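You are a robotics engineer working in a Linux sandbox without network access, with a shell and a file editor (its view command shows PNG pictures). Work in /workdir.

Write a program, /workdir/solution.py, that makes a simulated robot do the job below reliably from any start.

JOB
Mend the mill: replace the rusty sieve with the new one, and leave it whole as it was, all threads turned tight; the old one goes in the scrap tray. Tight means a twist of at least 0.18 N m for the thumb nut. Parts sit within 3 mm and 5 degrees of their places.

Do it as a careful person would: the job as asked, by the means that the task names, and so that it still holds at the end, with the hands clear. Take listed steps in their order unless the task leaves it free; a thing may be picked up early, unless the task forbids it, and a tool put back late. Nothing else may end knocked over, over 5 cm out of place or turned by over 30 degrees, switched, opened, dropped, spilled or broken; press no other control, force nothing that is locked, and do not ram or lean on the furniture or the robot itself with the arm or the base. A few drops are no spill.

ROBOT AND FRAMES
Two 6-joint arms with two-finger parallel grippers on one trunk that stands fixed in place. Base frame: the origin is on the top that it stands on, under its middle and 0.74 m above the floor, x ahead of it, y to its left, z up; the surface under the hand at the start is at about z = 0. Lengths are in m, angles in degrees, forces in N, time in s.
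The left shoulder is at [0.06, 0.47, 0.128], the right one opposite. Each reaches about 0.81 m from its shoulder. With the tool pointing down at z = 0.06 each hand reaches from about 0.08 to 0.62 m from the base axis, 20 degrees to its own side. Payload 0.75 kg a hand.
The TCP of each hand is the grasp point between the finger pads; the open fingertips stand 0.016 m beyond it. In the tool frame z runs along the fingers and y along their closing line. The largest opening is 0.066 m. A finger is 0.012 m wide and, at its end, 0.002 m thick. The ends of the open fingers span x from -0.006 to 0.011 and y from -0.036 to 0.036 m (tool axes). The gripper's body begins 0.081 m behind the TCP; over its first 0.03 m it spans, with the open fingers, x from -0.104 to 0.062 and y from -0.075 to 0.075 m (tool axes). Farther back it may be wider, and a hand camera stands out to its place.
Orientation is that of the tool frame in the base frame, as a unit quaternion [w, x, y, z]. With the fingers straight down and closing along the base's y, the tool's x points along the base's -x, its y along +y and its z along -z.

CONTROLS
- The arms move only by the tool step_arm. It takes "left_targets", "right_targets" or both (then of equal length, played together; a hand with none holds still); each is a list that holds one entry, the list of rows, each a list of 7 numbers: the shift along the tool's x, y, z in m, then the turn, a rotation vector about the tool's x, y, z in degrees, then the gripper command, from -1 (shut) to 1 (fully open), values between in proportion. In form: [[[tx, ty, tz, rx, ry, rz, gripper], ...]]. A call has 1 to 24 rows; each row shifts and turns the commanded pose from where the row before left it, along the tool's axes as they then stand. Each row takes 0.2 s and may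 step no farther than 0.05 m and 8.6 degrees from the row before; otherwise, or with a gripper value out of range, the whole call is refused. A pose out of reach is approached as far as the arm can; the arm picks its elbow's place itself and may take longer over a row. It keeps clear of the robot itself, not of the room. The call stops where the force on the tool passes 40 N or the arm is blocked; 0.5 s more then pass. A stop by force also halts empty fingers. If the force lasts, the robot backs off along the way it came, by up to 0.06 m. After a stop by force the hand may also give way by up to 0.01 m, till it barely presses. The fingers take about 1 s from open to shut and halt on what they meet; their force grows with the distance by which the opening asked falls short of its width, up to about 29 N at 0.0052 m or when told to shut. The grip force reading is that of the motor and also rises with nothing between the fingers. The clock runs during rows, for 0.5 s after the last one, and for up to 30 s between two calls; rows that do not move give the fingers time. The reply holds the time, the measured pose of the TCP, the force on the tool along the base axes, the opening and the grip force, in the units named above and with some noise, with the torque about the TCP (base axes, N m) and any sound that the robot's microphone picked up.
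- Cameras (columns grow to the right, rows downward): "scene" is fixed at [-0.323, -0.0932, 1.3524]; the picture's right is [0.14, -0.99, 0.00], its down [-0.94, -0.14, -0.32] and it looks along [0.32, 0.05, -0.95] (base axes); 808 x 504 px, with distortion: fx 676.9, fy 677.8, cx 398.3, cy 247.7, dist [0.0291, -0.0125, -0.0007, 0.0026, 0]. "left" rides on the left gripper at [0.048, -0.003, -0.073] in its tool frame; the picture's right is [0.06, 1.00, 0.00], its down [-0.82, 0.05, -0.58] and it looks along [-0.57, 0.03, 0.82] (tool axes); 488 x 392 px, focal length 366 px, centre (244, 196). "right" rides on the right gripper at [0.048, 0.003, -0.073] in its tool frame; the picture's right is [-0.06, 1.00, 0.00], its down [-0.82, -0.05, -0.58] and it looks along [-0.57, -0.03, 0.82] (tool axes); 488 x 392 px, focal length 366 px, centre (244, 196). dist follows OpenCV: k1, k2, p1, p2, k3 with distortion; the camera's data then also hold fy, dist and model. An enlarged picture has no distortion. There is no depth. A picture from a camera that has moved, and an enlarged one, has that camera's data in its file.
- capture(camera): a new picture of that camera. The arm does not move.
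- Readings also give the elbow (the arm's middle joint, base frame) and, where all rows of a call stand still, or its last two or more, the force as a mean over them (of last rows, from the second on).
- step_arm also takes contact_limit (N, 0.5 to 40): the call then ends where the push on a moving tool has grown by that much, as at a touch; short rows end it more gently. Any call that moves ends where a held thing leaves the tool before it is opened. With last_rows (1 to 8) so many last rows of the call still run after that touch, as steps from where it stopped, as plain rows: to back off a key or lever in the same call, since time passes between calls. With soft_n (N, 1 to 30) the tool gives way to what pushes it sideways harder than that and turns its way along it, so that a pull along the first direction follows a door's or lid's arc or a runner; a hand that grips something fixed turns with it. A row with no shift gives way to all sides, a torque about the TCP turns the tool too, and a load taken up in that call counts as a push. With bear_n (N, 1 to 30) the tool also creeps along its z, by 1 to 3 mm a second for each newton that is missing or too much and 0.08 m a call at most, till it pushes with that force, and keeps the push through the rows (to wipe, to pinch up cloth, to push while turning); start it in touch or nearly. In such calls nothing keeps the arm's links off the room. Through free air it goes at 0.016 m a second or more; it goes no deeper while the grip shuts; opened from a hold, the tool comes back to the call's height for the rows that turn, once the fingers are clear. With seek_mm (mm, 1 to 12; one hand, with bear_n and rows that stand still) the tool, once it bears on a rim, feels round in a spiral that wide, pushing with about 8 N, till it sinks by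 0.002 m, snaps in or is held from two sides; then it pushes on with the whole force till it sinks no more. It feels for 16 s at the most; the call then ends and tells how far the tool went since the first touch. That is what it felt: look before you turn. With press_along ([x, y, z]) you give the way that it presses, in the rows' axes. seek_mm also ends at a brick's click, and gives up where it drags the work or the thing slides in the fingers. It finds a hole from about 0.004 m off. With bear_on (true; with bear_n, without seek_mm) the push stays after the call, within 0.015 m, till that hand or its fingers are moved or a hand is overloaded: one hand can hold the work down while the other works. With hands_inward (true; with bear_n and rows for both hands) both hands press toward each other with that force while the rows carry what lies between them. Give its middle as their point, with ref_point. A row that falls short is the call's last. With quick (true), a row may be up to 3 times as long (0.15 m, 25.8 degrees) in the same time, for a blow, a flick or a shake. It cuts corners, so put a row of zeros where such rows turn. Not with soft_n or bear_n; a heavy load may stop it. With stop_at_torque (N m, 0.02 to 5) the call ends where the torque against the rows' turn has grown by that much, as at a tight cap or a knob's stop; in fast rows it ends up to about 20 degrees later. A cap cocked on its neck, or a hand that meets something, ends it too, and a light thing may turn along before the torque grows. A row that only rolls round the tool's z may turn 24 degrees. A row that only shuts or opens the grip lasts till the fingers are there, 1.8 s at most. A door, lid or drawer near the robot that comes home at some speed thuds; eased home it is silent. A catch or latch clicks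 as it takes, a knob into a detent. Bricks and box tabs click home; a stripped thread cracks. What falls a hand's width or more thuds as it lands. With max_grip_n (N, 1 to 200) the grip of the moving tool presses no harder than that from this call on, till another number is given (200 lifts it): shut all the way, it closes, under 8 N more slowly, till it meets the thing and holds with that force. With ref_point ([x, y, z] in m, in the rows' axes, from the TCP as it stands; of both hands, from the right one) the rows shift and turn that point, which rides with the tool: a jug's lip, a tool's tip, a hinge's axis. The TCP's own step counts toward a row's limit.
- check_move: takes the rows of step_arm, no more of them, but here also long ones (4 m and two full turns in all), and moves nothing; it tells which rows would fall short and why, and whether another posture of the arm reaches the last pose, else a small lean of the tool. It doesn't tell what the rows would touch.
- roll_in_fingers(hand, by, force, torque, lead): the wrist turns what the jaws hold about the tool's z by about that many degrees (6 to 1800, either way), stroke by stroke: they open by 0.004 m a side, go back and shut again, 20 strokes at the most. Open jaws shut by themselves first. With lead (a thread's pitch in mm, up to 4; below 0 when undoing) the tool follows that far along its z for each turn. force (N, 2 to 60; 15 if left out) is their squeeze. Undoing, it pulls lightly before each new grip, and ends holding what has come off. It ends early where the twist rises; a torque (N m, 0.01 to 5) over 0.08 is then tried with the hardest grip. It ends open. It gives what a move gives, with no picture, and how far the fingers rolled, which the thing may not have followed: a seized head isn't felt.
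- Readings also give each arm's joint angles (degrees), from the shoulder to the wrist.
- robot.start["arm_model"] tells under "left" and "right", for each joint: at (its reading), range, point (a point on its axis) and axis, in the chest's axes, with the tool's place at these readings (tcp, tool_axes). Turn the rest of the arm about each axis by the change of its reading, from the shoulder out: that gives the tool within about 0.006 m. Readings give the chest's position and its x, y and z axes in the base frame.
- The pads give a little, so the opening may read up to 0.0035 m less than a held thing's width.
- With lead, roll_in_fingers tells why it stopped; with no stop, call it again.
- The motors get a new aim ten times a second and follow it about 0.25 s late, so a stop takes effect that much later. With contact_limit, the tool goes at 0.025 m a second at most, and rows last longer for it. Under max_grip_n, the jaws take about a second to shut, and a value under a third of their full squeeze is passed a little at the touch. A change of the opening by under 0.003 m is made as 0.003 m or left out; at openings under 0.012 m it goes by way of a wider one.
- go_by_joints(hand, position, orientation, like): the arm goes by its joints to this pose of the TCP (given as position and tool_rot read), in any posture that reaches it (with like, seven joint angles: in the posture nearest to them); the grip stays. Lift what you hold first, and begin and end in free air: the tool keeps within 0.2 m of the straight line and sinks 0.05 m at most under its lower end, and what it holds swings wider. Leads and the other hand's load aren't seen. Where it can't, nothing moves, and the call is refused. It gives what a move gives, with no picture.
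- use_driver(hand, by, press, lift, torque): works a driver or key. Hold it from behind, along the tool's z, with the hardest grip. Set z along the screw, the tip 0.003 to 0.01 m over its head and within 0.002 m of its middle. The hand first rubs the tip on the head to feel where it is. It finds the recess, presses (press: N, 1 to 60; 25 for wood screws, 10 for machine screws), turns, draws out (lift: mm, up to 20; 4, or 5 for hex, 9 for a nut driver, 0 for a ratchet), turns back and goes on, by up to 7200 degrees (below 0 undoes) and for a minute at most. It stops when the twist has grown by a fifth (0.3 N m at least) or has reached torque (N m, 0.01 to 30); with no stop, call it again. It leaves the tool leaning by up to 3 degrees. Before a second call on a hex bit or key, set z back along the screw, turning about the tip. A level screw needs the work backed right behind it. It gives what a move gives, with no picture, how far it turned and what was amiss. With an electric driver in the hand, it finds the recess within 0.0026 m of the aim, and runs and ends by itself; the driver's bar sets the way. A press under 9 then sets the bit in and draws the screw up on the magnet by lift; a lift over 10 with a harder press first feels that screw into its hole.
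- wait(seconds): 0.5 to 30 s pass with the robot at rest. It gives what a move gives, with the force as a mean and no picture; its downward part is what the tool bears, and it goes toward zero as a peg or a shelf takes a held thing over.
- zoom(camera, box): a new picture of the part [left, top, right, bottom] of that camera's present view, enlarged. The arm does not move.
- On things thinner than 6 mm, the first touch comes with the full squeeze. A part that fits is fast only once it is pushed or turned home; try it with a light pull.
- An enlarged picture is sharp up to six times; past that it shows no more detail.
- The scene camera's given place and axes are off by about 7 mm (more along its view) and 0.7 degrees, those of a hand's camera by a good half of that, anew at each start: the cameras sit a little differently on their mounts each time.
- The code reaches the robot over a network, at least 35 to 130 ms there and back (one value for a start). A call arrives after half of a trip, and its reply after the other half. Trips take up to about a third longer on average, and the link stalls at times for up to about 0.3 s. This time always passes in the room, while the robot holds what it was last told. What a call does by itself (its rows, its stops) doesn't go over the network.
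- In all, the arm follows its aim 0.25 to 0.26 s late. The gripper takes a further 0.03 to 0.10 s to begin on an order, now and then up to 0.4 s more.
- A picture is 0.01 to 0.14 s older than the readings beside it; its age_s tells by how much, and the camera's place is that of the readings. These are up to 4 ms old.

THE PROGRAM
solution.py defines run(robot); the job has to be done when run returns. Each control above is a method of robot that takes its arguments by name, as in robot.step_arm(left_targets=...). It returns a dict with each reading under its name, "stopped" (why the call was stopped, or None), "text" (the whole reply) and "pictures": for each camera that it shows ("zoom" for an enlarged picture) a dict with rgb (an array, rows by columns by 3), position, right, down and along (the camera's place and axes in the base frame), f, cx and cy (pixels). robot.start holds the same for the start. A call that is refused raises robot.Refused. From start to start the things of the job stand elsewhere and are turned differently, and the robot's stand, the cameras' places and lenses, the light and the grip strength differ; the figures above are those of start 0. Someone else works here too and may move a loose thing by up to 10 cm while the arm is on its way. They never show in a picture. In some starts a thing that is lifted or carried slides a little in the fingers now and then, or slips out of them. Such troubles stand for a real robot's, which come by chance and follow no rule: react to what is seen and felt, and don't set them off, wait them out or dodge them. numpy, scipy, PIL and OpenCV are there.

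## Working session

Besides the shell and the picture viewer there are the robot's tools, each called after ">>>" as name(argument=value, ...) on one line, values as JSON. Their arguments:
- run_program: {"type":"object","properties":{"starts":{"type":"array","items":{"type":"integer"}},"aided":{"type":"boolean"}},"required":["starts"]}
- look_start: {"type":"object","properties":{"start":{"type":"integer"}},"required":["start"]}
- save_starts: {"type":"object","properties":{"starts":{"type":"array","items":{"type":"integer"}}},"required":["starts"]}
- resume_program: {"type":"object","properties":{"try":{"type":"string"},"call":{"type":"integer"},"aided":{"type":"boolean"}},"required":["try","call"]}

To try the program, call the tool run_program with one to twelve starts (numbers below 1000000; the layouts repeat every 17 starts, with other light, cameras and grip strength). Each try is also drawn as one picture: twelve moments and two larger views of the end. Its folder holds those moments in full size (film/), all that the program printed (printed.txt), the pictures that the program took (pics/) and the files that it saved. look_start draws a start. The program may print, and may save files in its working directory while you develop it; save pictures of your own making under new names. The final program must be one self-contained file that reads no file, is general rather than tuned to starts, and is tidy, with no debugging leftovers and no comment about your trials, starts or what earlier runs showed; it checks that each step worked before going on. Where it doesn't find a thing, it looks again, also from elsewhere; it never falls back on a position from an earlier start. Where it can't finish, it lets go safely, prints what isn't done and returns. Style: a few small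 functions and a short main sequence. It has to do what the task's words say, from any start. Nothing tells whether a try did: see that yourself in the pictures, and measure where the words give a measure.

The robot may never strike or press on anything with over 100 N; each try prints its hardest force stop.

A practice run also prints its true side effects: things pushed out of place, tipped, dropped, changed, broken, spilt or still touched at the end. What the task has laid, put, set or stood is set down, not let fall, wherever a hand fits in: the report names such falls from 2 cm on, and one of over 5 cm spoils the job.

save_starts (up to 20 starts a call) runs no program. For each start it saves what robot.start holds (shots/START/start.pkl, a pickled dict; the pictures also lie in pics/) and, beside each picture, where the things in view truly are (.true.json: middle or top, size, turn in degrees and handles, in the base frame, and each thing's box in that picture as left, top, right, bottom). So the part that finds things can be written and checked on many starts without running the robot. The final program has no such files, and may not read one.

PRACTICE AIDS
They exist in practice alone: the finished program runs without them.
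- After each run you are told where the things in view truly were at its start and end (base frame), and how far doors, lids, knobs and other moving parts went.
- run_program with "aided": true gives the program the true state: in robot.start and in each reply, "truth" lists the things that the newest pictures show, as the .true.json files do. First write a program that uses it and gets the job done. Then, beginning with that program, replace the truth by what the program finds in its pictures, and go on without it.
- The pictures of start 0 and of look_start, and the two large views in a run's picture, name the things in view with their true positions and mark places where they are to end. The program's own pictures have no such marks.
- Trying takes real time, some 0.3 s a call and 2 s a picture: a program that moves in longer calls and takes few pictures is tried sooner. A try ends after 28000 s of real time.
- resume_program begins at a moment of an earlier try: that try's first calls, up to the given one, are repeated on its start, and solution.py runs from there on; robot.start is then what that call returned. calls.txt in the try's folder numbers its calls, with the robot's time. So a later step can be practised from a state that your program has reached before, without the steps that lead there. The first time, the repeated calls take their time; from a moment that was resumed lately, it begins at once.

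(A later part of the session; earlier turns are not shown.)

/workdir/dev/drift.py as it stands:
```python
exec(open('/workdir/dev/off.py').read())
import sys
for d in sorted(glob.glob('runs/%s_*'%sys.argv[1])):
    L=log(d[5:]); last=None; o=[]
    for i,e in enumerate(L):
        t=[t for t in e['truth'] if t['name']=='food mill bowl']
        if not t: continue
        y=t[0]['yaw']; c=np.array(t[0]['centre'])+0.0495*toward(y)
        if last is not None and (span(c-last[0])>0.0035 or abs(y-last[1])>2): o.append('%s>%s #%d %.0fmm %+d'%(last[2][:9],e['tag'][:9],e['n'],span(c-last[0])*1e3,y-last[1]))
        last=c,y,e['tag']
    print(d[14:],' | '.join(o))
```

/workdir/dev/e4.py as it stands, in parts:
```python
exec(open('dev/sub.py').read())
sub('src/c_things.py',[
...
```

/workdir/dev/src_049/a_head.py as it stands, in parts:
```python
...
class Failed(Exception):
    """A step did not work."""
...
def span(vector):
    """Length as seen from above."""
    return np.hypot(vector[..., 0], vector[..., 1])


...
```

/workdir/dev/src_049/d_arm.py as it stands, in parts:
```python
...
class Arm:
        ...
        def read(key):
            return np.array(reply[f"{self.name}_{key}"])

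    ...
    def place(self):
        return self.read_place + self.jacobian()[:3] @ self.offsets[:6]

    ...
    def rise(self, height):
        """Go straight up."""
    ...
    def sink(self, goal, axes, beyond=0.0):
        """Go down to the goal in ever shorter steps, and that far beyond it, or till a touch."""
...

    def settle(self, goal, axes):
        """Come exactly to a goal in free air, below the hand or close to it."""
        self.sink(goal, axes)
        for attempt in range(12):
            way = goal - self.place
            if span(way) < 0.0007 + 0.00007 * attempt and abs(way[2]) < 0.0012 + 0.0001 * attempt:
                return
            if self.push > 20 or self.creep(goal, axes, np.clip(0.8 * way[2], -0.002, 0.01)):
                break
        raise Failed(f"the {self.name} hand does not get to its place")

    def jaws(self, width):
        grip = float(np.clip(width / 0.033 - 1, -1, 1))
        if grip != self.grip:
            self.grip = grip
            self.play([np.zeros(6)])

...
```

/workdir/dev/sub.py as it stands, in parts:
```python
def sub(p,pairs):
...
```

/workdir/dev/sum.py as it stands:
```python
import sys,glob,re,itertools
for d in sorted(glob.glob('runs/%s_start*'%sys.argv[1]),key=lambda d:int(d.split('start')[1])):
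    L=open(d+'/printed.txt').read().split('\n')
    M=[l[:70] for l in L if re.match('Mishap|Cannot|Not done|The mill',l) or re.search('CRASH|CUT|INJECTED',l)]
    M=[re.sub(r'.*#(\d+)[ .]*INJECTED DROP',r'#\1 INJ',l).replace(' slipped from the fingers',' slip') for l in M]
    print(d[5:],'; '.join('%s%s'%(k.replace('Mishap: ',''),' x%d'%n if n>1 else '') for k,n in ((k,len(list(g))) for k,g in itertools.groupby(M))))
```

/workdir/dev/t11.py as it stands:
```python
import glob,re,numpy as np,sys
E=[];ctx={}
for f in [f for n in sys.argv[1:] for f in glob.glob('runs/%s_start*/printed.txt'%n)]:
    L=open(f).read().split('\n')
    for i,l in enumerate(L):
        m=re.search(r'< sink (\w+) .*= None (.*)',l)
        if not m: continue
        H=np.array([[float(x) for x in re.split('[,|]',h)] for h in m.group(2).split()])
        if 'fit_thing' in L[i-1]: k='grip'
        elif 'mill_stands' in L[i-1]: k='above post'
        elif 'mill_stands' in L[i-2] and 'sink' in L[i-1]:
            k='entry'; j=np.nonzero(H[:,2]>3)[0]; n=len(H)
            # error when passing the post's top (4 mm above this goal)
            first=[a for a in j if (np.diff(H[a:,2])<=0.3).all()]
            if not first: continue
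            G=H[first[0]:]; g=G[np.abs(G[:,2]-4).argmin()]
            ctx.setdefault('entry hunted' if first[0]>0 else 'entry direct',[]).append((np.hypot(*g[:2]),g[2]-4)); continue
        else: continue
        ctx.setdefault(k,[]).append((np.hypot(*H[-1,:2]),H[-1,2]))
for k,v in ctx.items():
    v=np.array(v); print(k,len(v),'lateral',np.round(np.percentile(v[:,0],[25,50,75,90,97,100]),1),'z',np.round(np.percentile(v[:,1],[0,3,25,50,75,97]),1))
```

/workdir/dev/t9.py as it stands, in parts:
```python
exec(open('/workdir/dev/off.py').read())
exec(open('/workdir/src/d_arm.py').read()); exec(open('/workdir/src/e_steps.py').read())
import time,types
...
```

```bash
cd /workdir && cat > /tmp/e.py <<'E'
exec(open('dev/sub.py').read())
sub('src/d_arm.py',[(("    def settle(self, goal, axes):","    def jaws(self, width):"),'''    def settle(self, goal, axes):
        """Come down exactly to a goal in free air, with a new run-up if need be."""
        for play in (0.0011, 0.0013, 0.0016, 0.002):
            self.sink(goal, axes)
            if span(goal - self.place) < play and abs(goal[2] - self.place[2]) < 1.6 * play:
                return
            if self.push > 15:
                break
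            self.rise(0.02)
        raise Failed(f"the {self.name} hand does not get to its place")

''')])
E
python3 /tmp/e.py; sh dev/build.sh "MAXPICS=300"; rm -rf dev/src_050; cp -r src dev/src_050; python3 dev/drift.py 049 | tail -14 | cut -c1-200
```

```text
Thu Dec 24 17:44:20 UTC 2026
102 
103 
104 
105 
106 
107 
108 unscrew l>unscrew l #181 5mm +2
109 
110 pick righ>locate ri #406 9mm +0
111 
112 
92 
```

>>> run_program(starts=[113,114,115,116,117,118,119,120,121,122,123,124], aided=true)

```text
start 113: the program ran to its end; ended at 958 s after 835 calls; force stops 0; side effects: none; picture: runs/050_start113/film.png
truly, at the start (base frame, m): food mill bowl middle [0.17, 0.072, 0.046], turned -91.0 degrees; new sieve middle [0.073, -0.208, 0.012], turned -76.0 degrees; paddle crank middle [0.164, 0.01, 0.088], turned -111.0 degrees; thumb nut middle [0.171, 0.022, 0.091], turned -91.0 degrees; rusty sieve middle [0.171, 0.022, 0.048], turned -91.0 degrees; scrap top [0.241, -0.253, 0.004], turned -87.0 degrees; food mill leaflet middle [0.454, 0.032, 0.133], turned -85.0 degrees; scrap tray middle [0.241, -0.253, 0.011], turned -87.0 degrees
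truly, at the end (base frame, m): food mill bowl middle [0.176, 0.074, 0.046], turned -86.0 degrees; new sieve middle [0.181, 0.024, 0.048], turned -83.0 degrees; paddle crank middle [0.175, 0.011, 0.088], turned -107.0 degrees; brass collar middle [0.181, 0.024, 0.076], turned -95.0 degrees; thumb nut middle [0.181, 0.025, 0.091], turned 38.0 degrees; rusty sieve middle [0.238, -0.251, 0.016], turned -108.0 degrees; scrap top [0.241, -0.253, 0.004], turned -87.0 degrees; scrap tray middle [0.241, -0.253, 0.011], turned -87.0 degrees; canning jar middle [0.54, 0.47, 0.059], turned -76.0 degrees

start 114: the program ran to its end; ended at 969 s after 857 calls; force stops 0; side effects: none; picture: runs/050_start114/film.png
truly, at the start (base frame, m): food mill bowl middle [0.159, 0.111, 0.046], turned -90.0 degrees; new sieve middle [0.116, -0.245, 0.012], turned -119.0 degrees; paddle crank middle [0.153, 0.049, 0.088], turned -110.0 degrees; brass collar middle [0.16, 0.062, 0.076], turned -90.0 degrees; thumb nut middle [0.16, 0.062, 0.091], turned -90.0 degrees; rusty sieve middle [0.16, 0.062, 0.048], turned -90.0 degrees; scrap top [0.326, -0.193, 0.004], turned -96.0 degrees; food mill leaflet middle [0.453, 0.179, 0.133], turned -87.0 degrees; scrap tray middle [0.326, -0.193, 0.011], turned -96.0 degrees; canning jar middle [0.54, 0.47, 0.059], turned -76.0 degrees
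truly, at the end (base frame, m): food mill bowl middle [0.161, 0.113, 0.046], turned -85.0 degrees; new sieve middle [0.166, 0.064, 0.048], turned -120.0 degrees; paddle crank middle [0.16, 0.051, 0.088], turned -107.0 degrees; brass collar middle [0.166, 0.064, 0.076], turned -96.0 degrees; thumb nut middle [0.166, 0.064, 0.091], turned 35.0 degrees; rusty sieve middle [0.327, -0.194, 0.016], turned -112.0 degrees; scrap top [0.326, -0.193, 0.004], turned -96.0 degrees; canning jar middle [0.51, 0.58, 0.059], turned -101.0 degrees; canning jar middle [0.54, 0.47, 0.059], turned -76.0 degrees; scrap tray middle [0.326, -0.193, 0.011], turned -96.0 degrees; food mill leaflet middle [0.453, 0.179, 0.133], turned -87.0 degrees

start 115: the program ran to its end; ended at 903 s after 791 calls; force stops 0; side effects: none; picture: runs/050_start115/film.png
truly, at the start (base frame, m): food mill bowl middle [0.216, 0.112, 0.046], turned -80.0 degrees; new sieve middle [0.044, -0.167, 0.012], turned -105.0 degrees; paddle crank middle [0.222, 0.05, 0.088], turned -100.0 degrees; thumb nut middle [0.226, 0.064, 0.091], turned -80.0 degrees; rusty sieve middle [0.226, 0.064, 0.048], turned -80.0 degrees; scrap top [0.227, -0.261, 0.004], turned -92.0 degrees; food mill leaflet middle [0.486, 0.159, 0.133], turned -92.0 degrees; scrap tray middle [0.227, -0.261, 0.011], turned -92.0 degrees
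truly, at the end (base frame, m): food mill bowl middle [0.22, 0.114, 0.046], turned -74.0 degrees; new sieve middle [0.235, 0.067, 0.048], turned -82.0 degrees; paddle crank middle [0.232, 0.053, 0.088], turned -95.0 degrees; brass collar middle [0.235, 0.067, 0.076], turned -85.0 degrees; thumb nut middle [0.235, 0.067, 0.091], turned 44.0 degrees; rusty sieve middle [0.231, -0.26, 0.016], turned -106.0 degrees; scrap top [0.227, -0.261, 0.004], turned -92.0 degrees; canning jar middle [0.51, 0.58, 0.059], turned -101.0 degrees; canning jar middle [0.54, 0.47, 0.059], turned -76.0 degrees; scrap tray middle [0.227, -0.261, 0.011], turned -92.0 degrees; food mill leaflet middle [0.486, 0.159, 0.133], turned -92.0 degrees

start 116: the program ran to its end; ended at 819 s after 755 calls; force stops 0; side effects: none; picture: runs/050_start116/film.png
truly, at the start (base frame, m): food mill bowl middle [0.201, -0.067, 0.046], turned -99.0 degrees; new sieve middle [-0.006, -0.271, 0.012], turned -88.0 degrees; paddle crank middle [0.187, -0.127, 0.088], turned -119.0 degrees; thumb nut middle [0.195, -0.116, 0.091], turned -99.0 degrees; rusty sieve middle [0.195, -0.116, 0.048], turned -99.0 degrees; scrap top [0.225, -0.345, 0.004], turned -70.0 degrees; canning jar middle [0.51, 0.48, 0.059], turned -101.0 degrees; scrap tray middle [0.225, -0.345, 0.011], turned -70.0 degrees; canning jar middle [0.54, 0.37, 0.059], turned -76.0 degrees
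truly, at the end (base frame, m): food mill bowl middle [0.202, -0.069, 0.046], turned -99.0 degrees; new sieve middle [0.195, -0.118, 0.048], turned -108.0 degrees; paddle crank middle [0.187, -0.128, 0.088], turned -120.0 degrees; brass collar middle [0.195, -0.118, 0.076], turned -88.0 degrees; thumb nut middle [0.195, -0.118, 0.091], turned -127.0 degrees; rusty sieve middle [0.224, -0.345, 0.016], turned -127.0 degrees; scrap top [0.225, -0.345, 0.004], turned -70.0 degrees; scrap tray middle [0.225, -0.345, 0.011], turned -70.0 degrees; canning jar middle [0.51, 0.48, 0.059], turned -101.0 degrees; canning jar middle [0.54, 0.37, 0.059], turned -76.0 degrees

start 117: the program ran to its end; ended at 1140 s after 1008 calls; force stops 0; side effects: none; picture: runs/050_start117/film.png
truly, at the start (base frame, m): food mill bowl middle [0.214, 0.11, 0.046], turned -71.0 degrees; new sieve middle [0.027, -0.187, 0.012], turned -108.0 degrees; paddle crank middle [0.229, 0.05, 0.088], turned -91.0 degrees; thumb nut middle [0.231, 0.064, 0.091], turned -71.0 degrees; rusty sieve middle [0.231, 0.064, 0.048], turned -71.0 degrees; scrap top [0.237, -0.225, 0.004], turned -97.0 degrees; food mill leaflet middle [0.49, -0.03, 0.133], turned -87.0 degrees; scrap tray middle [0.237, -0.225, 0.011], turned -97.0 degrees; canning jar middle [0.54, 0.47, 0.059], turned -76.0 degrees
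truly, at the end (base frame, m): food mill bowl middle [0.214, 0.11, 0.046], turned -69.0 degrees; new sieve middle [0.234, 0.065, 0.048], turned -86.0 degrees; paddle crank middle [0.231, 0.05, 0.088], turned -89.0 degrees; brass collar middle [0.233, 0.064, 0.076], turned -75.0 degrees; thumb nut middle [0.233, 0.064, 0.091], turned 31.0 degrees; rusty sieve middle [0.236, -0.224, 0.016], turned -85.0 degrees; scrap top [0.237, -0.225, 0.004], turned -97.0 degrees; canning jar middle [0.51, 0.58, 0.059], turned -101.0 degrees; canning jar middle [0.54, 0.47, 0.059], turned -76.0 degrees; scrap tray middle [0.237, -0.225, 0.011], turned -97.0 degrees

start 118: the program ran to its end; ended at 968 s after 887 calls; force stops 0; side effects: none; picture: runs/050_start118/film.png
truly, at the start (base frame, m): food mill bowl middle [0.21, 0.06, 0.046], turned -77.0 degrees; new sieve middle [0.072, -0.261, 0.012], turned -103.0 degrees; paddle crank middle [0.219, -0.002, 0.088], turned -97.0 degrees; thumb nut middle [0.222, 0.012, 0.091], turned -77.0 degrees; rusty sieve middle [0.222, 0.012, 0.048], turned -77.0 degrees; scrap top [0.283, -0.248, 0.004], turned -77.0 degrees; food mill leaflet middle [0.49, 0.147, 0.133], turned -93.0 degrees; scrap tray middle [0.283, -0.248, 0.011], turned -77.0 degrees
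truly, at the end (base frame, m): food mill bowl middle [0.212, 0.076, 0.046], turned -64.0 degrees; new sieve middle [0.234, 0.032, 0.048], turned -120.0 degrees; paddle crank middle [0.234, 0.017, 0.088], turned -83.0 degrees; brass collar middle [0.234, 0.031, 0.076], turned -65.0 degrees; thumb nut middle [0.234, 0.032, 0.091], turned 0.0 degrees; rusty sieve middle [0.283, -0.245, 0.016], turned -109.0 degrees; scrap top [0.283, -0.248, 0.004], turned -77.0 degrees; canning jar middle [0.51, 0.58, 0.059], turned -101.0 degrees; scrap tray middle [0.283, -0.248, 0.011], turned -77.0 degrees; canning jar middle [0.54, 0.47, 0.059], turned -76.0 degrees; food mill leaflet middle [0.49, 0.147, 0.133], turned -93.0 degrees

start 119: the program ran to its end; ended at 953 s after 857 calls; force stops 0; side effects: none; picture: runs/050_start119/film.png
truly, at the start (base frame, m): food mill bowl middle [0.192, 0.122, 0.046], turned -80.0 degrees; new sieve middle [0.018, -0.193, 0.012], turned -113.0 degrees; paddle crank middle [0.198, 0.06, 0.088], turned -100.0 degrees; thumb nut middle [0.202, 0.073, 0.091], turned -80.0 degrees; rusty sieve middle [0.202, 0.073, 0.048], turned -80.0 degrees; scrap top [0.203, -0.269, 0.004], turned -87.0 degrees; food mill leaflet middle [0.493, 0.034, 0.133], turned -88.0 degrees; scrap tray middle [0.203, -0.269, 0.011], turned -87.0 degrees; canning jar middle [0.54, 0.47, 0.059], turned -76.0 degrees
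truly, at the end (base frame, m): food mill bowl middle [0.192, 0.128, 0.046], turned -74.0 degrees; new sieve middle [0.207, 0.08, 0.048], turned -84.0 degrees; paddle crank middle [0.204, 0.067, 0.088], turned -95.0 degrees; brass collar middle [0.207, 0.08, 0.076], turned -74.0 degrees; thumb nut middle [0.207, 0.081, 0.091], turned 7.0 degrees; rusty sieve middle [0.201, -0.27, 0.016], turned -100.0 degrees; scrap top [0.203, -0.269, 0.004], turned -87.0 degrees; canning jar middle [0.51, 0.58, 0.059], turned -101.0 degrees; canning jar middle [0.54, 0.47, 0.059], turned -76.0 degrees; scrap tray middle [0.203, -0.269, 0.011], turned -87.0 degrees

start 120: the program ran to its end; ended at 861 s after 776 calls; force stops 0; side effects: none; picture: runs/050_start120/film.png
truly, at the start (base frame, m): food mill bowl middle [0.2, -0.124, 0.046], turned 99.0 degrees; new sieve middle [0.277, 0.17, 0.012], turned 75.0 degrees; paddle crank middle [0.197, -0.062, 0.088], turned 79.0 degrees; thumb nut middle [0.192, -0.076, 0.091], turned 99.0 degrees; rusty sieve middle [0.192, -0.076, 0.048], turned 99.0 degrees; scrap top [0.043, 0.176, 0.004], turned 86.0 degrees; scrap tray middle [0.043, 0.176, 0.011], turned 86.0 degrees
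truly, at the end (base frame, m): food mill bowl middle [0.201, -0.12, 0.046], turned 99.0 degrees; new sieve middle [0.192, -0.072, 0.048], turned 50.0 degrees; paddle crank middle [0.197, -0.057, 0.088], turned 79.0 degrees; brass collar middle [0.192, -0.071, 0.076], turned 91.0 degrees; thumb nut middle [0.192, -0.071, 0.091], turned 177.0 degrees; rusty sieve middle [0.039, 0.175, 0.016], turned 114.0 degrees; scrap top [0.043, 0.176, 0.004], turned 85.0 degrees; scrap tray middle [0.043, 0.176, 0.011], turned 85.0 degrees

start 121: the program ran to its end; ended at 956 s after 851 calls; force stops 0; side effects: none; picture: runs/050_start121/film.png
truly, at the start (base frame, m): food mill bowl middle [0.207, 0.104, 0.046], turned -104.0 degrees; new sieve middle [0.045, -0.201, 0.012], turned -122.0 degrees; paddle crank middle [0.186, 0.046, 0.088], turned -124.0 degrees; thumb nut middle [0.195, 0.056, 0.091], turned -104.0 degrees; rusty sieve middle [0.195, 0.056, 0.048], turned -104.0 degrees; scrap top [0.243, -0.245, 0.004], turned -73.0 degrees; food mill leaflet middle [0.464, 0.045, 0.133], turned -93.0 degrees; scrap tray middle [0.243, -0.245, 0.011], turned -73.0 degrees; canning jar middle [0.54, 0.47, 0.059], turned -76.0 degrees
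truly, at the end (base frame, m): food mill bowl middle [0.208, 0.096, 0.046], turned -103.0 degrees; new sieve middle [0.198, 0.048, 0.048], turned -119.0 degrees; paddle crank middle [0.189, 0.037, 0.088], turned -123.0 degrees; brass collar middle [0.198, 0.048, 0.076], turned -95.0 degrees; thumb nut middle [0.198, 0.048, 0.091], turned 120.0 degrees; rusty sieve middle [0.243, -0.246, 0.016], turned -126.0 degrees; scrap top [0.243, -0.245, 0.004], turned -73.0 degrees; canning jar middle [0.51, 0.58, 0.059], turned -101.0 degrees; canning jar middle [0.54, 0.47, 0.059], turned -76.0 degrees; scrap tray middle [0.243, -0.245, 0.011], turned -73.0 degrees

start 122: the program ran to its end; ended at 878 s after 787 calls; force stops 0; side effects: none; picture: runs/050_start122/film.png
truly, at the start (base frame, m): food mill bowl middle [0.192, 0.084, 0.046], turned -93.0 degrees; new sieve middle [0.009, -0.202, 0.012], turned -96.0 degrees; paddle crank middle [0.184, 0.023, 0.088], turned -113.0 degrees; brass collar middle [0.191, 0.035, 0.076], turned -93.0 degrees; thumb nut middle [0.191, 0.035, 0.091], turned -93.0 degrees; rusty sieve middle [0.191, 0.035, 0.048], turned -93.0 degrees; scrap top [0.209, -0.186, 0.004], turned -79.0 degrees; food mill leaflet middle [0.469, 0.018, 0.133], turned -100.0 degrees; scrap tray middle [0.209, -0.186, 0.011], turned -79.0 degrees
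truly, at the end (base frame, m): food mill bowl middle [0.194, 0.092, 0.046], turned -85.0 degrees; new sieve middle [0.2, 0.044, 0.048], turned -75.0 degrees; paddle crank middle [0.194, 0.03, 0.088], turned -108.0 degrees; brass collar middle [0.2, 0.044, 0.076], turned -91.0 degrees; thumb nut middle [0.2, 0.043, 0.091], turned -71.0 degrees; rusty sieve middle [0.214, -0.185, 0.016], turned -98.0 degrees; scrap top [0.209, -0.186, 0.004], turned -79.0 degrees; canning jar middle [0.51, 0.58, 0.059], turned -101.0 degrees; canning jar middle [0.54, 0.47, 0.059], turned -76.0 degrees; scrap tray middle [0.209, -0.186, 0.011], turned -79.0 degrees

start 123: the program ran to its end; ended at 1015 s after 929 calls; force stops 0; side effects: none; picture: runs/050_start123/film.png
truly, at the start (base frame, m): food mill bowl middle [0.21, 0.118, 0.046], turned -88.0 degrees; new sieve middle [0.021, -0.238, 0.012], turned -76.0 degrees; paddle crank middle [0.207, 0.056, 0.088], turned -108.0 degrees; brass collar middle [0.213, 0.069, 0.076], turned -88.0 degrees; thumb nut middle [0.213, 0.069, 0.091], turned -88.0 degrees; rusty sieve middle [0.213, 0.069, 0.048], turned -88.0 degrees; scrap top [0.234, -0.237, 0.004], turned -54.0 degrees; food mill leaflet middle [0.494, -0.037, 0.133], turned -91.0 degrees; scrap tray middle [0.234, -0.237, 0.011], turned -54.0 degrees; canning jar middle [0.54, 0.47, 0.059], turned -76.0 degrees
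truly, at the end (base frame, m): food mill bowl middle [0.211, 0.118, 0.046], turned -87.0 degrees; new sieve middle [0.215, 0.069, 0.048], turned -81.0 degrees; paddle crank middle [0.209, 0.056, 0.088], turned -108.0 degrees; brass collar middle [0.215, 0.069, 0.076], turned -93.0 degrees; thumb nut middle [0.215, 0.069, 0.091], turned -11.0 degrees; rusty sieve middle [0.235, -0.236, 0.016], turned -103.0 degrees; scrap top [0.234, -0.236, 0.004], turned -54.0 degrees; canning jar middle [0.51, 0.58, 0.059], turned -101.0 degrees; canning jar middle [0.54, 0.47, 0.059], turned -76.0 degrees; scrap tray middle [0.234, -0.236, 0.011], turned -54.0 degrees

start 124: the program ran to its end; ended at 890 s after 813 calls; force stops 0; side effects: none; picture: runs/050_start124/film.png
truly, at the start (base frame, m): food mill bowl middle [0.19, 0.113, 0.046], turned -100.0 degrees; new sieve middle [0.034, -0.176, 0.012], turned -125.0 degrees; paddle crank middle [0.174, 0.053, 0.088], turned -120.0 degrees; thumb nut middle [0.182, 0.064, 0.091], turned -100.0 degrees; rusty sieve middle [0.182, 0.064, 0.048], turned -100.0 degrees; scrap top [0.241, -0.196, 0.004], turned -63.0 degrees; food mill leaflet middle [0.473, -0.012, 0.133], turned -89.0 degrees; scrap tray middle [0.241, -0.196, 0.011], turned -63.0 degrees; canning jar middle [0.54, 0.47, 0.059], turned -76.0 degrees
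truly, at the end (base frame, m): food mill bowl middle [0.19, 0.11, 0.046], turned -100.0 degrees; new sieve middle [0.182, 0.062, 0.048], turned -99.0 degrees; paddle crank middle [0.174, 0.051, 0.088], turned -121.0 degrees; brass collar middle [0.183, 0.062, 0.076], turned -98.0 degrees; thumb nut middle [0.182, 0.061, 0.091], turned 78.0 degrees; rusty sieve middle [0.242, -0.193, 0.016], turned -119.0 degrees; scrap top [0.241, -0.196, 0.004], turned -63.0 degrees; canning jar middle [0.51, 0.58, 0.059], turned -101.0 degrees; canning jar middle [0.54, 0.47, 0.059], turned -76.0 degrees; scrap tray middle [0.241, -0.196, 0.011], turned -63.0 degrees
```

```bash
cd /workdir; python3 dev/sum.py 050 | cut -c1-300; python3 dev/t11.py 050; python3 dev/drift.py 050 | cut -c1-200; grep "fit_thing thumb nut\|< roll left -\|sink left \[2[0-9][0-9].[0-9]* *[0-9.]* 1[01]" runs/050_start118/printed.txt | head -60 | sed 's/\. //g; s/fit_thing thumb nut .* = Fit//' | cut -c1-200
```

```text
050_start113 the brass collar is not where it was.; The mill is mended.
050_start114 the new sieve slip.; The mill is mended.
050_start115 The mill is mended.
050_start116 The mill is mended.
050_start117 the new sieve has shifted in the fingers. x3; The mill is mended.
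050_start118 the thumb nut is not where it was.; The mill is mended.
050_start119 The mill is mended.
050_start120 The mill is mended.
050_start121 The mill is mended.
050_start122 The mill is mended.
050_start123 the new sieve has shifted in the fingers.; the thumb nut is not where it was.; the thumb nut has shifted in the fingers.; The mill is mended.
050_start124 The mill is mended.
grip 144 lateral [0.3 0.4 0.8 1.1 1.7 2.8] z [-3.5 -1.5 -0.5  0.   0.4  0.7]
above post 48 lateral [0.3 0.5 0.7 1.  1.2 1.3] z [-1.7 -1.3 -0.5 -0.2  0.4  0.7]
entry direct 41 lateral [0.2 0.4 0.8 1.1 1.3 1.4] z [-1.1 -1.1 -0.2  0.3  0.5  1.2]
entry hunted 1 lateral [0.4 0.4 0.4 0.4 0.4 0.4] z [-0.5 -0.5 -0.5 -0.5 -0.5 -0.5]
113 
114 
115 
116 
117 
118 tighten l>tighten l #791 5mm +2 | tighten l>tighten l #864 4mm +2
119 tighten l>tighten l #820 4mm +2
120 
121 
122 
123 
124 
  99.1 #98 < ([221.9  15.2  79.1] tilt 0.1 q 0.85 seen 1.00) pic 42 true [222  12  82] yaw -77.0 tilt 0
 105.2 #104 < sink left [221.9  15.1 100.1] = None 1.9,-0.3,33.1|13,6 0.9,-0.7,20.9|13,4 0.2,-0.8,11.3|12,6 -0.2,0.1,5.9|13,6 -0.2,-0.3,3.2|14,6 -0.5,-0.2,0.7|13,6
 109.4 #107 < roll left -175.5 = None twist -0.10 push 6 w 0.0289
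 113.4 #111 < ([221.9  15.3  80.3] tilt 0.1 q 0.95 seen 1.00) pic 43 true [222  12  83] yaw 103.0 tilt 0
 113.4 #111 < sink left [222  15.3 101.3] = None
 122.5 #120 < sink left [222  15.3 101.3] = None 0.1,-0.8,14.6|7,5 -0.0,-0.2,8.1|10,1 0.1,-0.4,8.0|14,6 -0.2,-0.3,4.4|12,5 -0.1,-0.6,3.3|13,6 -0.1,0.0,0.8|14,6 -0.1,0.2,0.3|13,6
 126.7 #123 < roll left -175.2 = None twist -0.08 push 2 w 0.0295
 130.6 #127 < ([221.7  15.2  80.9] tilt 0.0 q 0.89 seen 1.00) pic 44 true [222  12  83] yaw -80.0 tilt 0
 130.6 #127 < sink left [221.7  15.2 101.9] = None
 139.1 #135 < sink left [221.7  15.2 101.9] = None 1.0,-0.7,15.1|8,5 0.8,0.2,8.4|10,1 0.8,-0.1,8.2|14,6 -0.4,-0.3,5.4|14,6 -0.7,-0.9,3.3|14,5 -0.8,-0.1,0.6|14,6
 143.2 #138 < roll left -174.5 = None twist -0.08 push 5 w 0.0302
 147.2 #142 < ([221.9  15.3  81.6] tilt 0.1 q 0.88 seen 1.00) pic 45 true [222  12  84] yaw 95.0 tilt 0
 147.2 #142 < sink left [221.9  15.3 102.6] = None
 156.5 #151 < sink left [221.9  15.3 102.6] = None 0.6,-0.4,16.2|9,5 0.5,-0.3,10.8|12,6 0.4,0.0,7.9|13,6 -0.0,-0.5,5.4|15,5 -0.2,-0.8,3.2|15,6 -0.5,-0.4,1.1|14,6 -0.6,-0.1,-1.0|13,6
 160.4 #154 < roll left -174.5 = None twist -0.05 push 12 w 0.0308
 164.3 #158 < ([222  15.3  82.1] tilt 0.2 q 0.94 seen 1.00) pic 46 true [223  12  84] yaw -91.0 tilt 0
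 164.3 #158 < sink left [222  15.3 103.1] = None
 172.1 #165 < sink left [222  15.3 103.1] = None 1.0,-0.5,16.4|11,5 0.8,-0.3,10.8|12,6 -0.9,-0.0,5.7|13,7 -0.9,-0.3,3.9|16,7 -0.6,0.2,-0.1|11,0
 176.2 #168 < roll left -174.5 = None twist -0.03 push -0 w 0.0308
 180.2 #172 < ([222.1  15.8  82.6] tilt 0.1 q 0.92 seen 1.00) pic 47 true [223  13  85] yaw 83.0 tilt 0
 180.2 #172 < sink left [222.1  15.8 103.6] = None
 189.7 #182 < sink left [222.1  15.8 103.6] = None 0.1,0.9,10.7|-4,3 0.2,-0.1,5.8|3,4 -0.1,0.3,2.9|5,4 -0.7,0.3,2.5|8,0 -0.5,-0.5,1.8|11,2 -0.4,-0.4,1.7|13,3 -0.2,-0.9,1.5|15,5 -0.2,-0.5,-0.4|9,6
 193.8 #185 < roll left -174.5 = None twist -0.05 push 10 w 0.0306
 197.8 #189 < ([222.3  15.6  83.2] tilt 0.1 q 0.94 seen 1.00) pic 48 true [223  13  86] yaw -103.0 tilt 0
 197.8 #189 < sink left [222.3  15.6 104.2] = None
 206.0 #196 < sink left [222.3  15.6 104.2] = None 1.9,-1.2,18.6|13,6 1.2,0.1,9.9|12,6 -1.0,0.3,5.2|12,3 -1.0,0.4,3.0|13,5 -1.0,-0.1,0.1|13,2
 210.1 #199 < roll left -174.2 = None twist -0.02 push -1 w 0.0289
 214.2 #203 < ([221.9  15.9  83.8] tilt 0.1 q 0.92 seen 1.00) pic 49 true [223  13  86] yaw 64.0 tilt 0
 221.1 #209 < roll left -174.1 = None twist -0.06 push 3 w 0.0287
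 225.3 #213 < ([222.6  16.8  84.6] tilt 0.0 q 0.90 seen 1.00) pic 50 true [223  14  87] yaw -120.0 tilt 0
 229.9 #216 < roll left -174 = None twist -0.08 push 1 w 0.0291
 234.0 #220 < ([222.6  16.6  85] tilt 0.2 q 0.88 seen 1.00) pic 51 true [223  14  87] yaw 56.0 tilt 0
 234.0 #220 < sink left [222.5  16.6 106] = None
 242.7 #228 < sink left [222.5  16.6 106] = None -0.8,-1.3,17.0|9,4 -0.4,-1.0,12.7|14,6 0.3,0.1,6.7|14,5 0.5,0.5,3.7|14,6 0.9,-0.5,1.4|14,5 0.8,-0.2,0.2|11,7
 246.6 #231 < roll left -174.3 = None twist -0.07 push 10 w 0.0302
 250.5 #235 < ([222.6  16.8  85.6] tilt 0.1 q 0.94 seen 1.00) pic 52 true [223  14  88] yaw -129.0 tilt 0
 250.5 #235 < sink left [222.6  16.8 106.6] = None
 259.1 #243 < sink left [222.6  16.8 106.6] = None -0.5,-0.9,17.2|11,5 -0.5,-0.5,10.9|12,6 -0.8,-0.3,5.8|13,5 -0.2,-0.9,3.8|14,7 0.0,-0.1,0.9|12,6 0.1,0.7,-1.0|13,6
 263.6 #246 < roll left -174.3 = None twist -0.08 push 0 w 0.0308
 267.5 #250 < ([222.7  17.1  86.3] tilt 0.1 q 0.94 seen 1.00) pic 53 true [223  14  89] yaw 45.0 tilt 0
 267.5 #250 < sink left [222.7  17.1 107.3] = None
 276.0 #258 < sink left [222.7  17.1 107.3] = None 0.1,0.6,13.0|6,6 0.3,0.1,10.4|13,2 -0.3,-0.5,7.1|13,6 -0.7,0.2,3.8|15,7 -0.7,0.2,1.7|12,5 -0.3,-0.6,-0.1|12,6
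 280.1 #261 < roll left -174.2 = None twist -0.09 push 11 w 0.0308
 284.1 #265 < ([222.6  17.1  86.9] tilt 0.1 q 0.86 seen 1.00) pic 54 true [223  14  89] yaw -141.0 tilt 0
 284.1 #265 < sink left [222.6  17.1 107.9] = None
 292.6 #273 < sink left [222.6  17.1 107.9] = None -0.2,-0.6,14.2|-1,4 -0.6,-0.6,9.6|4,6 -0.6,0.0,4.8|5,5 -0.6,0.0,2.0|8,5 -0.4,-0.2,1.0|11,6 -0.4,-0.1,0.7|11,5
 297.5 #276 < roll left -174.4 = None twist -0.04 push 10 w 0.0306
 301.4 #280 < ([222.8  17.2  87.1] tilt 0.1 q 0.92 seen 1.00) pic 55 true [223  14  89] yaw 33.0 tilt 0
 303.4 #282 < sink left [222.8  17.2 108.1] = None 0.6,0.8,2.3|7,-4 -0.2,-0.9,0.4|11,-4
 307.3 #285 < roll left -174.6 = None twist 0.00 push 0 w 0.0302
 311.2 #289 < ([223.1  15.2  87.1] tilt 0.1 q 0.94 seen 1.00) pic 56 true [224  12  89] yaw -153.0 tilt 0
 314.7 #293 < sink left [223  15.2 108.1] = None 1.0,1.1,5.8|9,-4 0.6,-2.4,5.8|13,5 -0.0,-0.5,1.7|9,5 0.1,-0.9,0.8|10,6
 326.2 #304 < ([223.8  15  86.4] tilt 0.0 q 0.85 seen 1.00) pic 58 true [224  12  89] yaw -153.0 tilt 0
 357.1 #333 < ([271.2 379.3  -4.1] tilt 0.1 q 1.00 seen 1.00) pic 60 true [272 375   0] yaw -107.0 tilt 0
 614.5 #579 < sink left [223.4  13.2 108.5] = None 0.9,-0.3,39.8|-2,3 0.5,0.9,27.0|-0,3 -1.0,0.6,17.8|8,5 -0.8,-0.0,11.5|14,5 0.1,0.1,5.5|13,3 0.0,-0.2,4.1|14,3 0.4,-1.2,3.1|15,6 0.4,-0.7,1.9|13,5 0.1
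 616.9 #582 < sink left [223.4  13.2 100.5] = None -0.3,0.7,3.0|10,5 -0.2,0.3,2.2|12,4 -0.2,0.4,0.4|12,5
 697.0 #662 < ([271.8 379.2  -6.5] tilt 0.0 q 0.00 seen 1.00) pic 106 true [214 356   0] yaw -107.0 tilt 0
 697.0 #662 < ([273.8 379.2  -6.5] tilt 7.0 q 0.00 seen 1.00) pic 106 true [214 356   0] yaw -107.0 tilt 0
 697.0 #662 < ([272.8 380.9  -6.5] tilt 7.0 q 0.00 seen 1.00) pic 106 true [214 356   0] yaw -107.0 tilt 0
 697.0 #662 < ([270.8 380.9  -6.5] tilt 7.0 q 0.00 seen 1.00) pic 106 true [214 356   0] yaw -107.0 tilt 0
```

```bash
cd /workdir && sed -n '/> tighten/,$p' runs/050_start118/printed.txt | grep -v "roll left -" | sed 's/\. //g; s/fit_thing thumb nut .* = Fit//; s/seen 1.00) //' | cut -c1-150 | head -75; grep -B2 "FAILED" runs/050_start117/printed.txt | cut -c1-220; grep "hold" runs/050_start117/printed.txt | cut -c1-200
```

```text
 760.7 #720 > tighten left
 765.1 #722 < roll left 174.4 = None twist 0.08 push 1 w 0.0287
 769.3 #726 < ([224.5  20.5  86.5] tilt 0.1 q 0.78 pic 119 true [225  15  89] yaw -156.0 tilt 0
 769.3 #726 < meet_nut left 84.83 0.0895 = 0.0893
 774.9 #729 < roll left 174 = None twist 0.05 push 6 w 0.0287
 778.9 #733 < ([224.5  20.3  85.7] tilt 0.1 q 0.81 pic 120 true [225  15  88] yaw 24.0 tilt 0
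 778.9 #733 < sink left [224.6  20.3 106.7] = None
 781.6 #735 < rise left 0.02 = None 0.1,0.4,-10.5|-10,-1 -0.1,1.6,-2.3|-12,-8
 786.7 #740 < sink left [224.6  20.3 106.7] = None 1.6,-1.5,16.0|3,-4 0.7,-1.0,9.0|11,6 -0.1,0.6,2.9|12,6 -0.0,0.6,1.4|13,7 0.2,0.2,-0.9|13,4
 786.7 #740 < meet_nut left 84.83 0.0893 = 0.08845
 793.0 #743 < roll left 174.5 = None twist 0.02 push 1 w 0.0287
 797.1 #747 < ([225.6  23.4  85.2] tilt 0.0 q 0.85 pic 121 true [227  18  88] yaw -155.0 tilt 0
 797.1 #747 < sink left [225.6  23.4 106.2] = None
 800.0 #749 < rise left 0.02 = None 0.1,1.0,-12.0|-12,-8 0.3,0.5,-0.7|-12,-8
 804.6 #754 < sink left [225.6  23.4 106.2] = None 0.6,-1.3,11.4|-7,3 0.4,-0.8,6.5|-6,2 -0.2,0.0,3.3|-6,1 -0.3,0.3,2.5|-3,0 -0.3,0.5,-0.2|-1,3
 804.6 #754 < meet_nut left 84.83 0.08845 = 0.08801
 810.0 #757 < roll left 174.3 = None twist 0.08 push 2 w 0.0287
 813.9 #761 < ([226.8  25.5  84.4] tilt 0.1 q 0.83 pic 122 true [228  20  87] yaw 24.0 tilt 0
 813.9 #761 < sink left [226.8  25.5 105.4] = None
 816.5 #763 < rise left 0.02 = None 0.3,0.1,-11.2|-12,-8 0.4,0.2,-0.1|-14,-8
 822.4 #769 < sink left [226.8  25.5 105.4] = None 0.5,-1.2,11.6|-5,2 0.0,-0.0,10.1|5,-0 0.4,-0.7,7.1|12,4 0.3,-0.1,4.2|12,7 0.2,0.1,1.4|11,5 0.1,0.3,
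 822.4 #769 < meet_nut left 84.83 0.08801 = 0.08717
 829.2 #772 < roll left 174.4 = None twist 0.04 push 2 w 0.0287
 833.1 #776 < ([227.9  27.1  84] tilt 0.1 q 0.79 pic 123 true [229  21  86] yaw -156.0 tilt 0
 833.1 #776 < sink left [227.9  27.1 105] = None
 835.8 #778 < rise left 0.02 = None 0.3,1.1,-13.6|-13,-8 1.0,0.0,-2.4|-12,-9
 841.4 #784 < sink left [227.9  27.1 105] = None 0.5,-1.5,10.8|-8,2 0.4,-0.5,6.4|-4,2 0.0,0.5,4.6|1,3 -0.7,0.0,4.3|7,2 0.1,0.0,4.1|10,6 0.1,0.7,0.4|10
 841.4 #784 < meet_nut left 84.83 0.08717 = 0.08675
 847.5 #787 < roll left 174.5 = None twist 0.03 push -1 w 0.0287
 851.4 #791 < ([229.2  31.9  83.2] tilt 0.1 q 0.84 pic 124 true [230  26  86] yaw 25.0 tilt 0
 852.3 #792 < sink left [229.2  31.9 104.2] = None 0.6,-1.2,-3.2|12,1
 853.9 #793 < rise left 0.02 = None -0.7,3.3,-1.8|-12,-6
 858.8 #798 < sink left [229.2  31.9 104.2] = None 1.8,-1.2,14.6|7,6 1.0,-0.4,8.6|12,6 0.5,0.7,4.2|13,6 0.1,0.5,2.0|13,5 0.1,-0.6,0.4|13,7
 858.8 #798 < meet_nut left 84.83 0.08675 = 0.08597
 864.2 #801 < roll left 175.1 = None twist 0.00 push 4 w 0.0287
 868.2 #805 < ([230  33.5  82.6] tilt 0.1 q 0.85 pic 125 true [231  28  85] yaw -154.0 tilt 0
 868.2 #805 < meet_nut left 84.83 0.08597 = 0.0854
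 874.0 #808 < roll left 175.1 = None twist 0.08 push 4 w 0.0289
 877.9 #812 < ([230.8  32.6  81.9] tilt 0.1 q 0.83 pic 126 true [232  27  84] yaw 26.0 tilt 0
 877.9 #812 < sink left [230.8  32.6 102.9] = None
 880.6 #814 < rise left 0.02 = None -0.5,1.6,-10.7|-12,-8 0.6,-0.5,0.7|-13,-8
 886.6 #820 < sink left [230.8  32.6 102.9] = None 2.2,0.5,14.4|1,3 0.6,0.6,8.2|12,4 0.5,0.4,3.3|13,0 0.1,-0.7,2.7|14,5 -0.1,-0.8,1.0|12,5 -0.1,-0.7,-
 886.6 #820 < meet_nut left 84.83 0.0854 = 0.08467
 892.5 #823 < roll left 175.2 = None twist 0.04 push 4 w 0.0287
 896.6 #827 < ([230.9  32.8  81.4] tilt 0.0 q 0.91 pic 127 true [232  27  84] yaw -154.0 tilt 0
 896.6 #827 < meet_nut left 84.83 0.08467 = 0.08423
 902.2 #830 < roll left 175.4 = None twist 0.06 push 12 w 0.0287
 906.3 #834 < ([231.1  32.8  80.6] tilt 0.1 q 0.85 pic 128 true [232  27  83] yaw 25.0 tilt 0
 906.3 #834 < sink left [231.1  32.8 101.6] = None
 909.0 #836 < rise left 0.02 = None -0.0,1.3,-9.5|-12,-5 0.7,-0.4,-0.0|-14,-8
 913.9 #841 < sink left [231.1  32.8 101.6] = None 1.8,-1.2,14.7|5,2 -0.5,0.9,7.7|12,7 -0.2,-0.1,3.2|12,5 0.5,-1.2,1.3|12,6 -0.3,0.1,-1.0|9,6
 913.9 #841 < meet_nut left 84.83 0.08423 = 0.08339
 919.2 #844 < roll left 175.3 = None twist -0.03 push 11 w 0.0287
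 923.3 #848 < ([232.2  34.5  80.2] tilt 0.1 q 0.86 pic 129 true [233  29  83] yaw -156.0 tilt 0
 923.3 #848 < sink left [232.2  34.5 101.2] = None
 926.0 #850 < rise left 0.02 = None -0.5,2.0,-12.8|-11,-8 0.7,-1.0,-0.7|-12,-8
 932.6 #857 < sink left [232.2  34.5 101.2] = None 0.2,-0.8,10.2|-6,1 0.3,-0.6,7.0|0,-1 0.1,0.1,6.9|8,1 0.6,-1.0,5.0|12,4 0.7,-1.3,2.8|12,3 0.4,-0.3,0
 932.6 #857 < meet_nut left 84.83 0.08339 = 0.08295
 938.5 #860 < roll left 175.4 = None twist 0.14 push -0 w 0.0287
 942.9 #864 < ([233.5  37.8  79.6] tilt 0.1 q 0.83 pic 130 true [234  32  82] yaw 25.0 tilt 0
 942.9 #864 < sink left [233.5  37.8 100.6] = None
 945.6 #866 < rise left 0.02 = None 0.0,0.2,-10.6|-13,-9 0.0,0.6,0.6|-12,-9
 951.5 #872 < sink left [233.5  37.8 100.6] = None 1.7,-1.9,15.9|-2,3 0.4,-0.1,8.5|-0,3 -0.4,-0.1,5.2|4,0 0.3,0.2,4.4|10,3 -0.2,-0.3,3.1|11,6 -0.2,-0.
 951.5 #872 < meet_nut left 84.83 0.08295 = 0.08237
 954.6 #875 NOTE ['stopped in row 3 (left hand): the torque grew by the amount asked; the commanded pose is now the measured one']
 954.6 #875 < roll left 175.4 = stopped in row 3 (left hand): the torque grew by the amount asked; the commanded pose is now the measured one twist -0
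 956.2 #877 < roll left 4 = None twist 0.42 push 17 w 0.0287
 962.4 #883 < rise left 0.025 = None -0.5,1.1,-17.9|-12,-8 0.5,0.2,-6.9|-15,-8 0.7,-0.4,0.4|-12,-8
 962.4 #883 > stands_at left thumb nut [233.5  37.8  79.4]
 962.4 #884 < ([233.6  37.4  78.9] tilt 0.2 q 0.87 pic 131 true [234  32  82] yaw 0.0 tilt 0
 962.4 #884 < stands_at left thumb nut [233.5  37.8  79.4] = True
 962.4 #884 ATTEMPT 4 1
The mill is mended.
 967.9 #887 END
                                                                                                                                                      
 536.1 #487 . > slip_on right 70
 543.8 #494 . . < fit_thing new sieve [227.6  55.6 128.9] = Fit([227.5  52.8 126.5] tilt 1.7 q 0.41 seen 0.40) pic 84 true [230  60 122] yaw -88.0 tilt 1
 543.8 #494 . . FAILED the new sieve has shifted in the fingers
--
 617.6 #558 . > slip_on right 70
 626.8 #565 . . < fit_thing new sieve [228.   58.1 121.2] = Fit([230.3  55.6 120.6] tilt 4.6 q 0.26 seen 0.38) pic 95 true [231  63 110] yaw -87.0 tilt 1
 626.8 #565 . . FAILED the new sieve has shifted in the fingers
--
 699.2 #628 . > slip_on right 70
 708.3 #635 . . < fit_thing new sieve [228.8  58.8 123.8] = Fit([231.2  56.1 123.5] tilt 5.0 q 0.45 seen 0.40) pic 106 true [231  64 117] yaw -87.0 tilt 1
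 708.3 #635 . . FAILED the new sieve has shifted in the fingers
 793.0 #707 . . hold [ 7.6 -0.  24.1] -> [ 7.9 -0.  24. ] w 0.0191 tilt [-0.7 -0.2  0. ]
 859.6 #771 . . hold [ 2.8 -0.  38.9] -> [ 3.   0.5 38.1] w 0.0313 tilt [-0.2 -0.5  0. ]
 917.0 #828 . . hold [ 2.4  0.  20.3] -> [ 2.4  0.4 19.4] w 0.0227 tilt [-0.6 -1.   0. ]
 969.3 #878 . . hold [-0.1  0.  20.3] -> [-0.3  0.4 19.2] w 0.0308 tilt [-1.1  0.3 -0. ]
```

View /workdir/runs/050_start118/film.png

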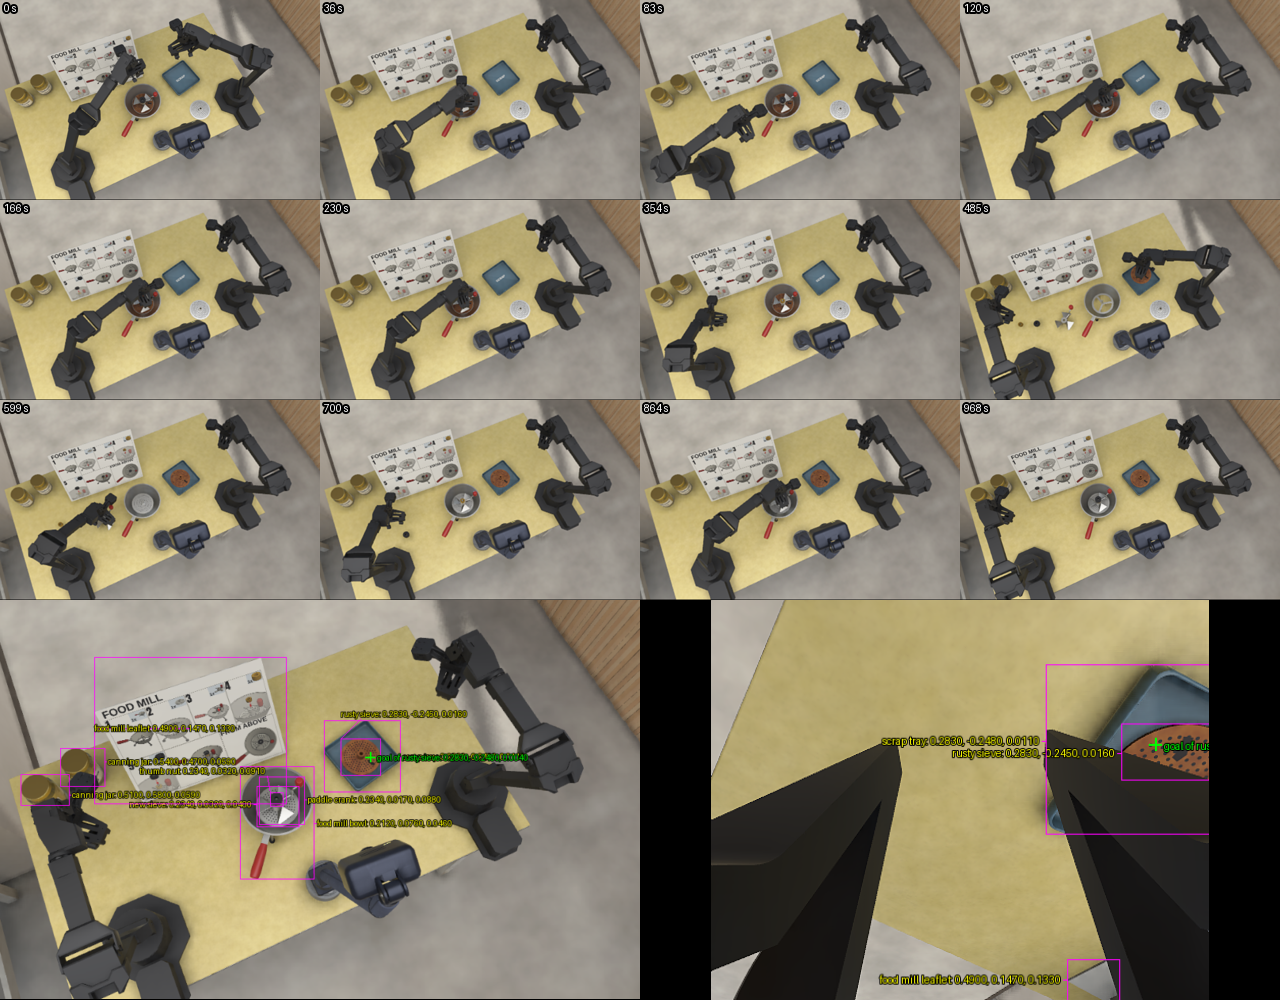

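```bash
cd /workdir && grep -B1 "hold \[ 7.6" runs/050_start117/printed.txt | cut -c1-200; grep -B1 "FAILED the new sieve has" runs/050_start123/printed.txt | cut -c1-200; python3 dev/show.py 2 1.4 050_117:84,95,106,117
```

```text
 793.0 #707 . . < fit_thing new sieve [228.3  57.1 118.7] = Fit([228.2  56.8 118.8] tilt 0.8 q 0.80 seen 0.41) pic 117 true [231  62 118] yaw -87.0 tilt 1
 793.0 #707 . . hold [ 7.6 -0.  24.1] -> [ 7.9 -0.  24. ] w 0.0191 tilt [-0.7 -0.2  0. ]
 480.5 #449 . . < fit_thing new sieve [206.7  70.4 110.7] = Fit([212.4  69.4 111.2] tilt 4.1 q 0.16 seen 0.39) pic 82 true [210  71  94] yaw -82.0 tilt 2
 480.5 #449 . . FAILED the new sieve has shifted in the fingers
```

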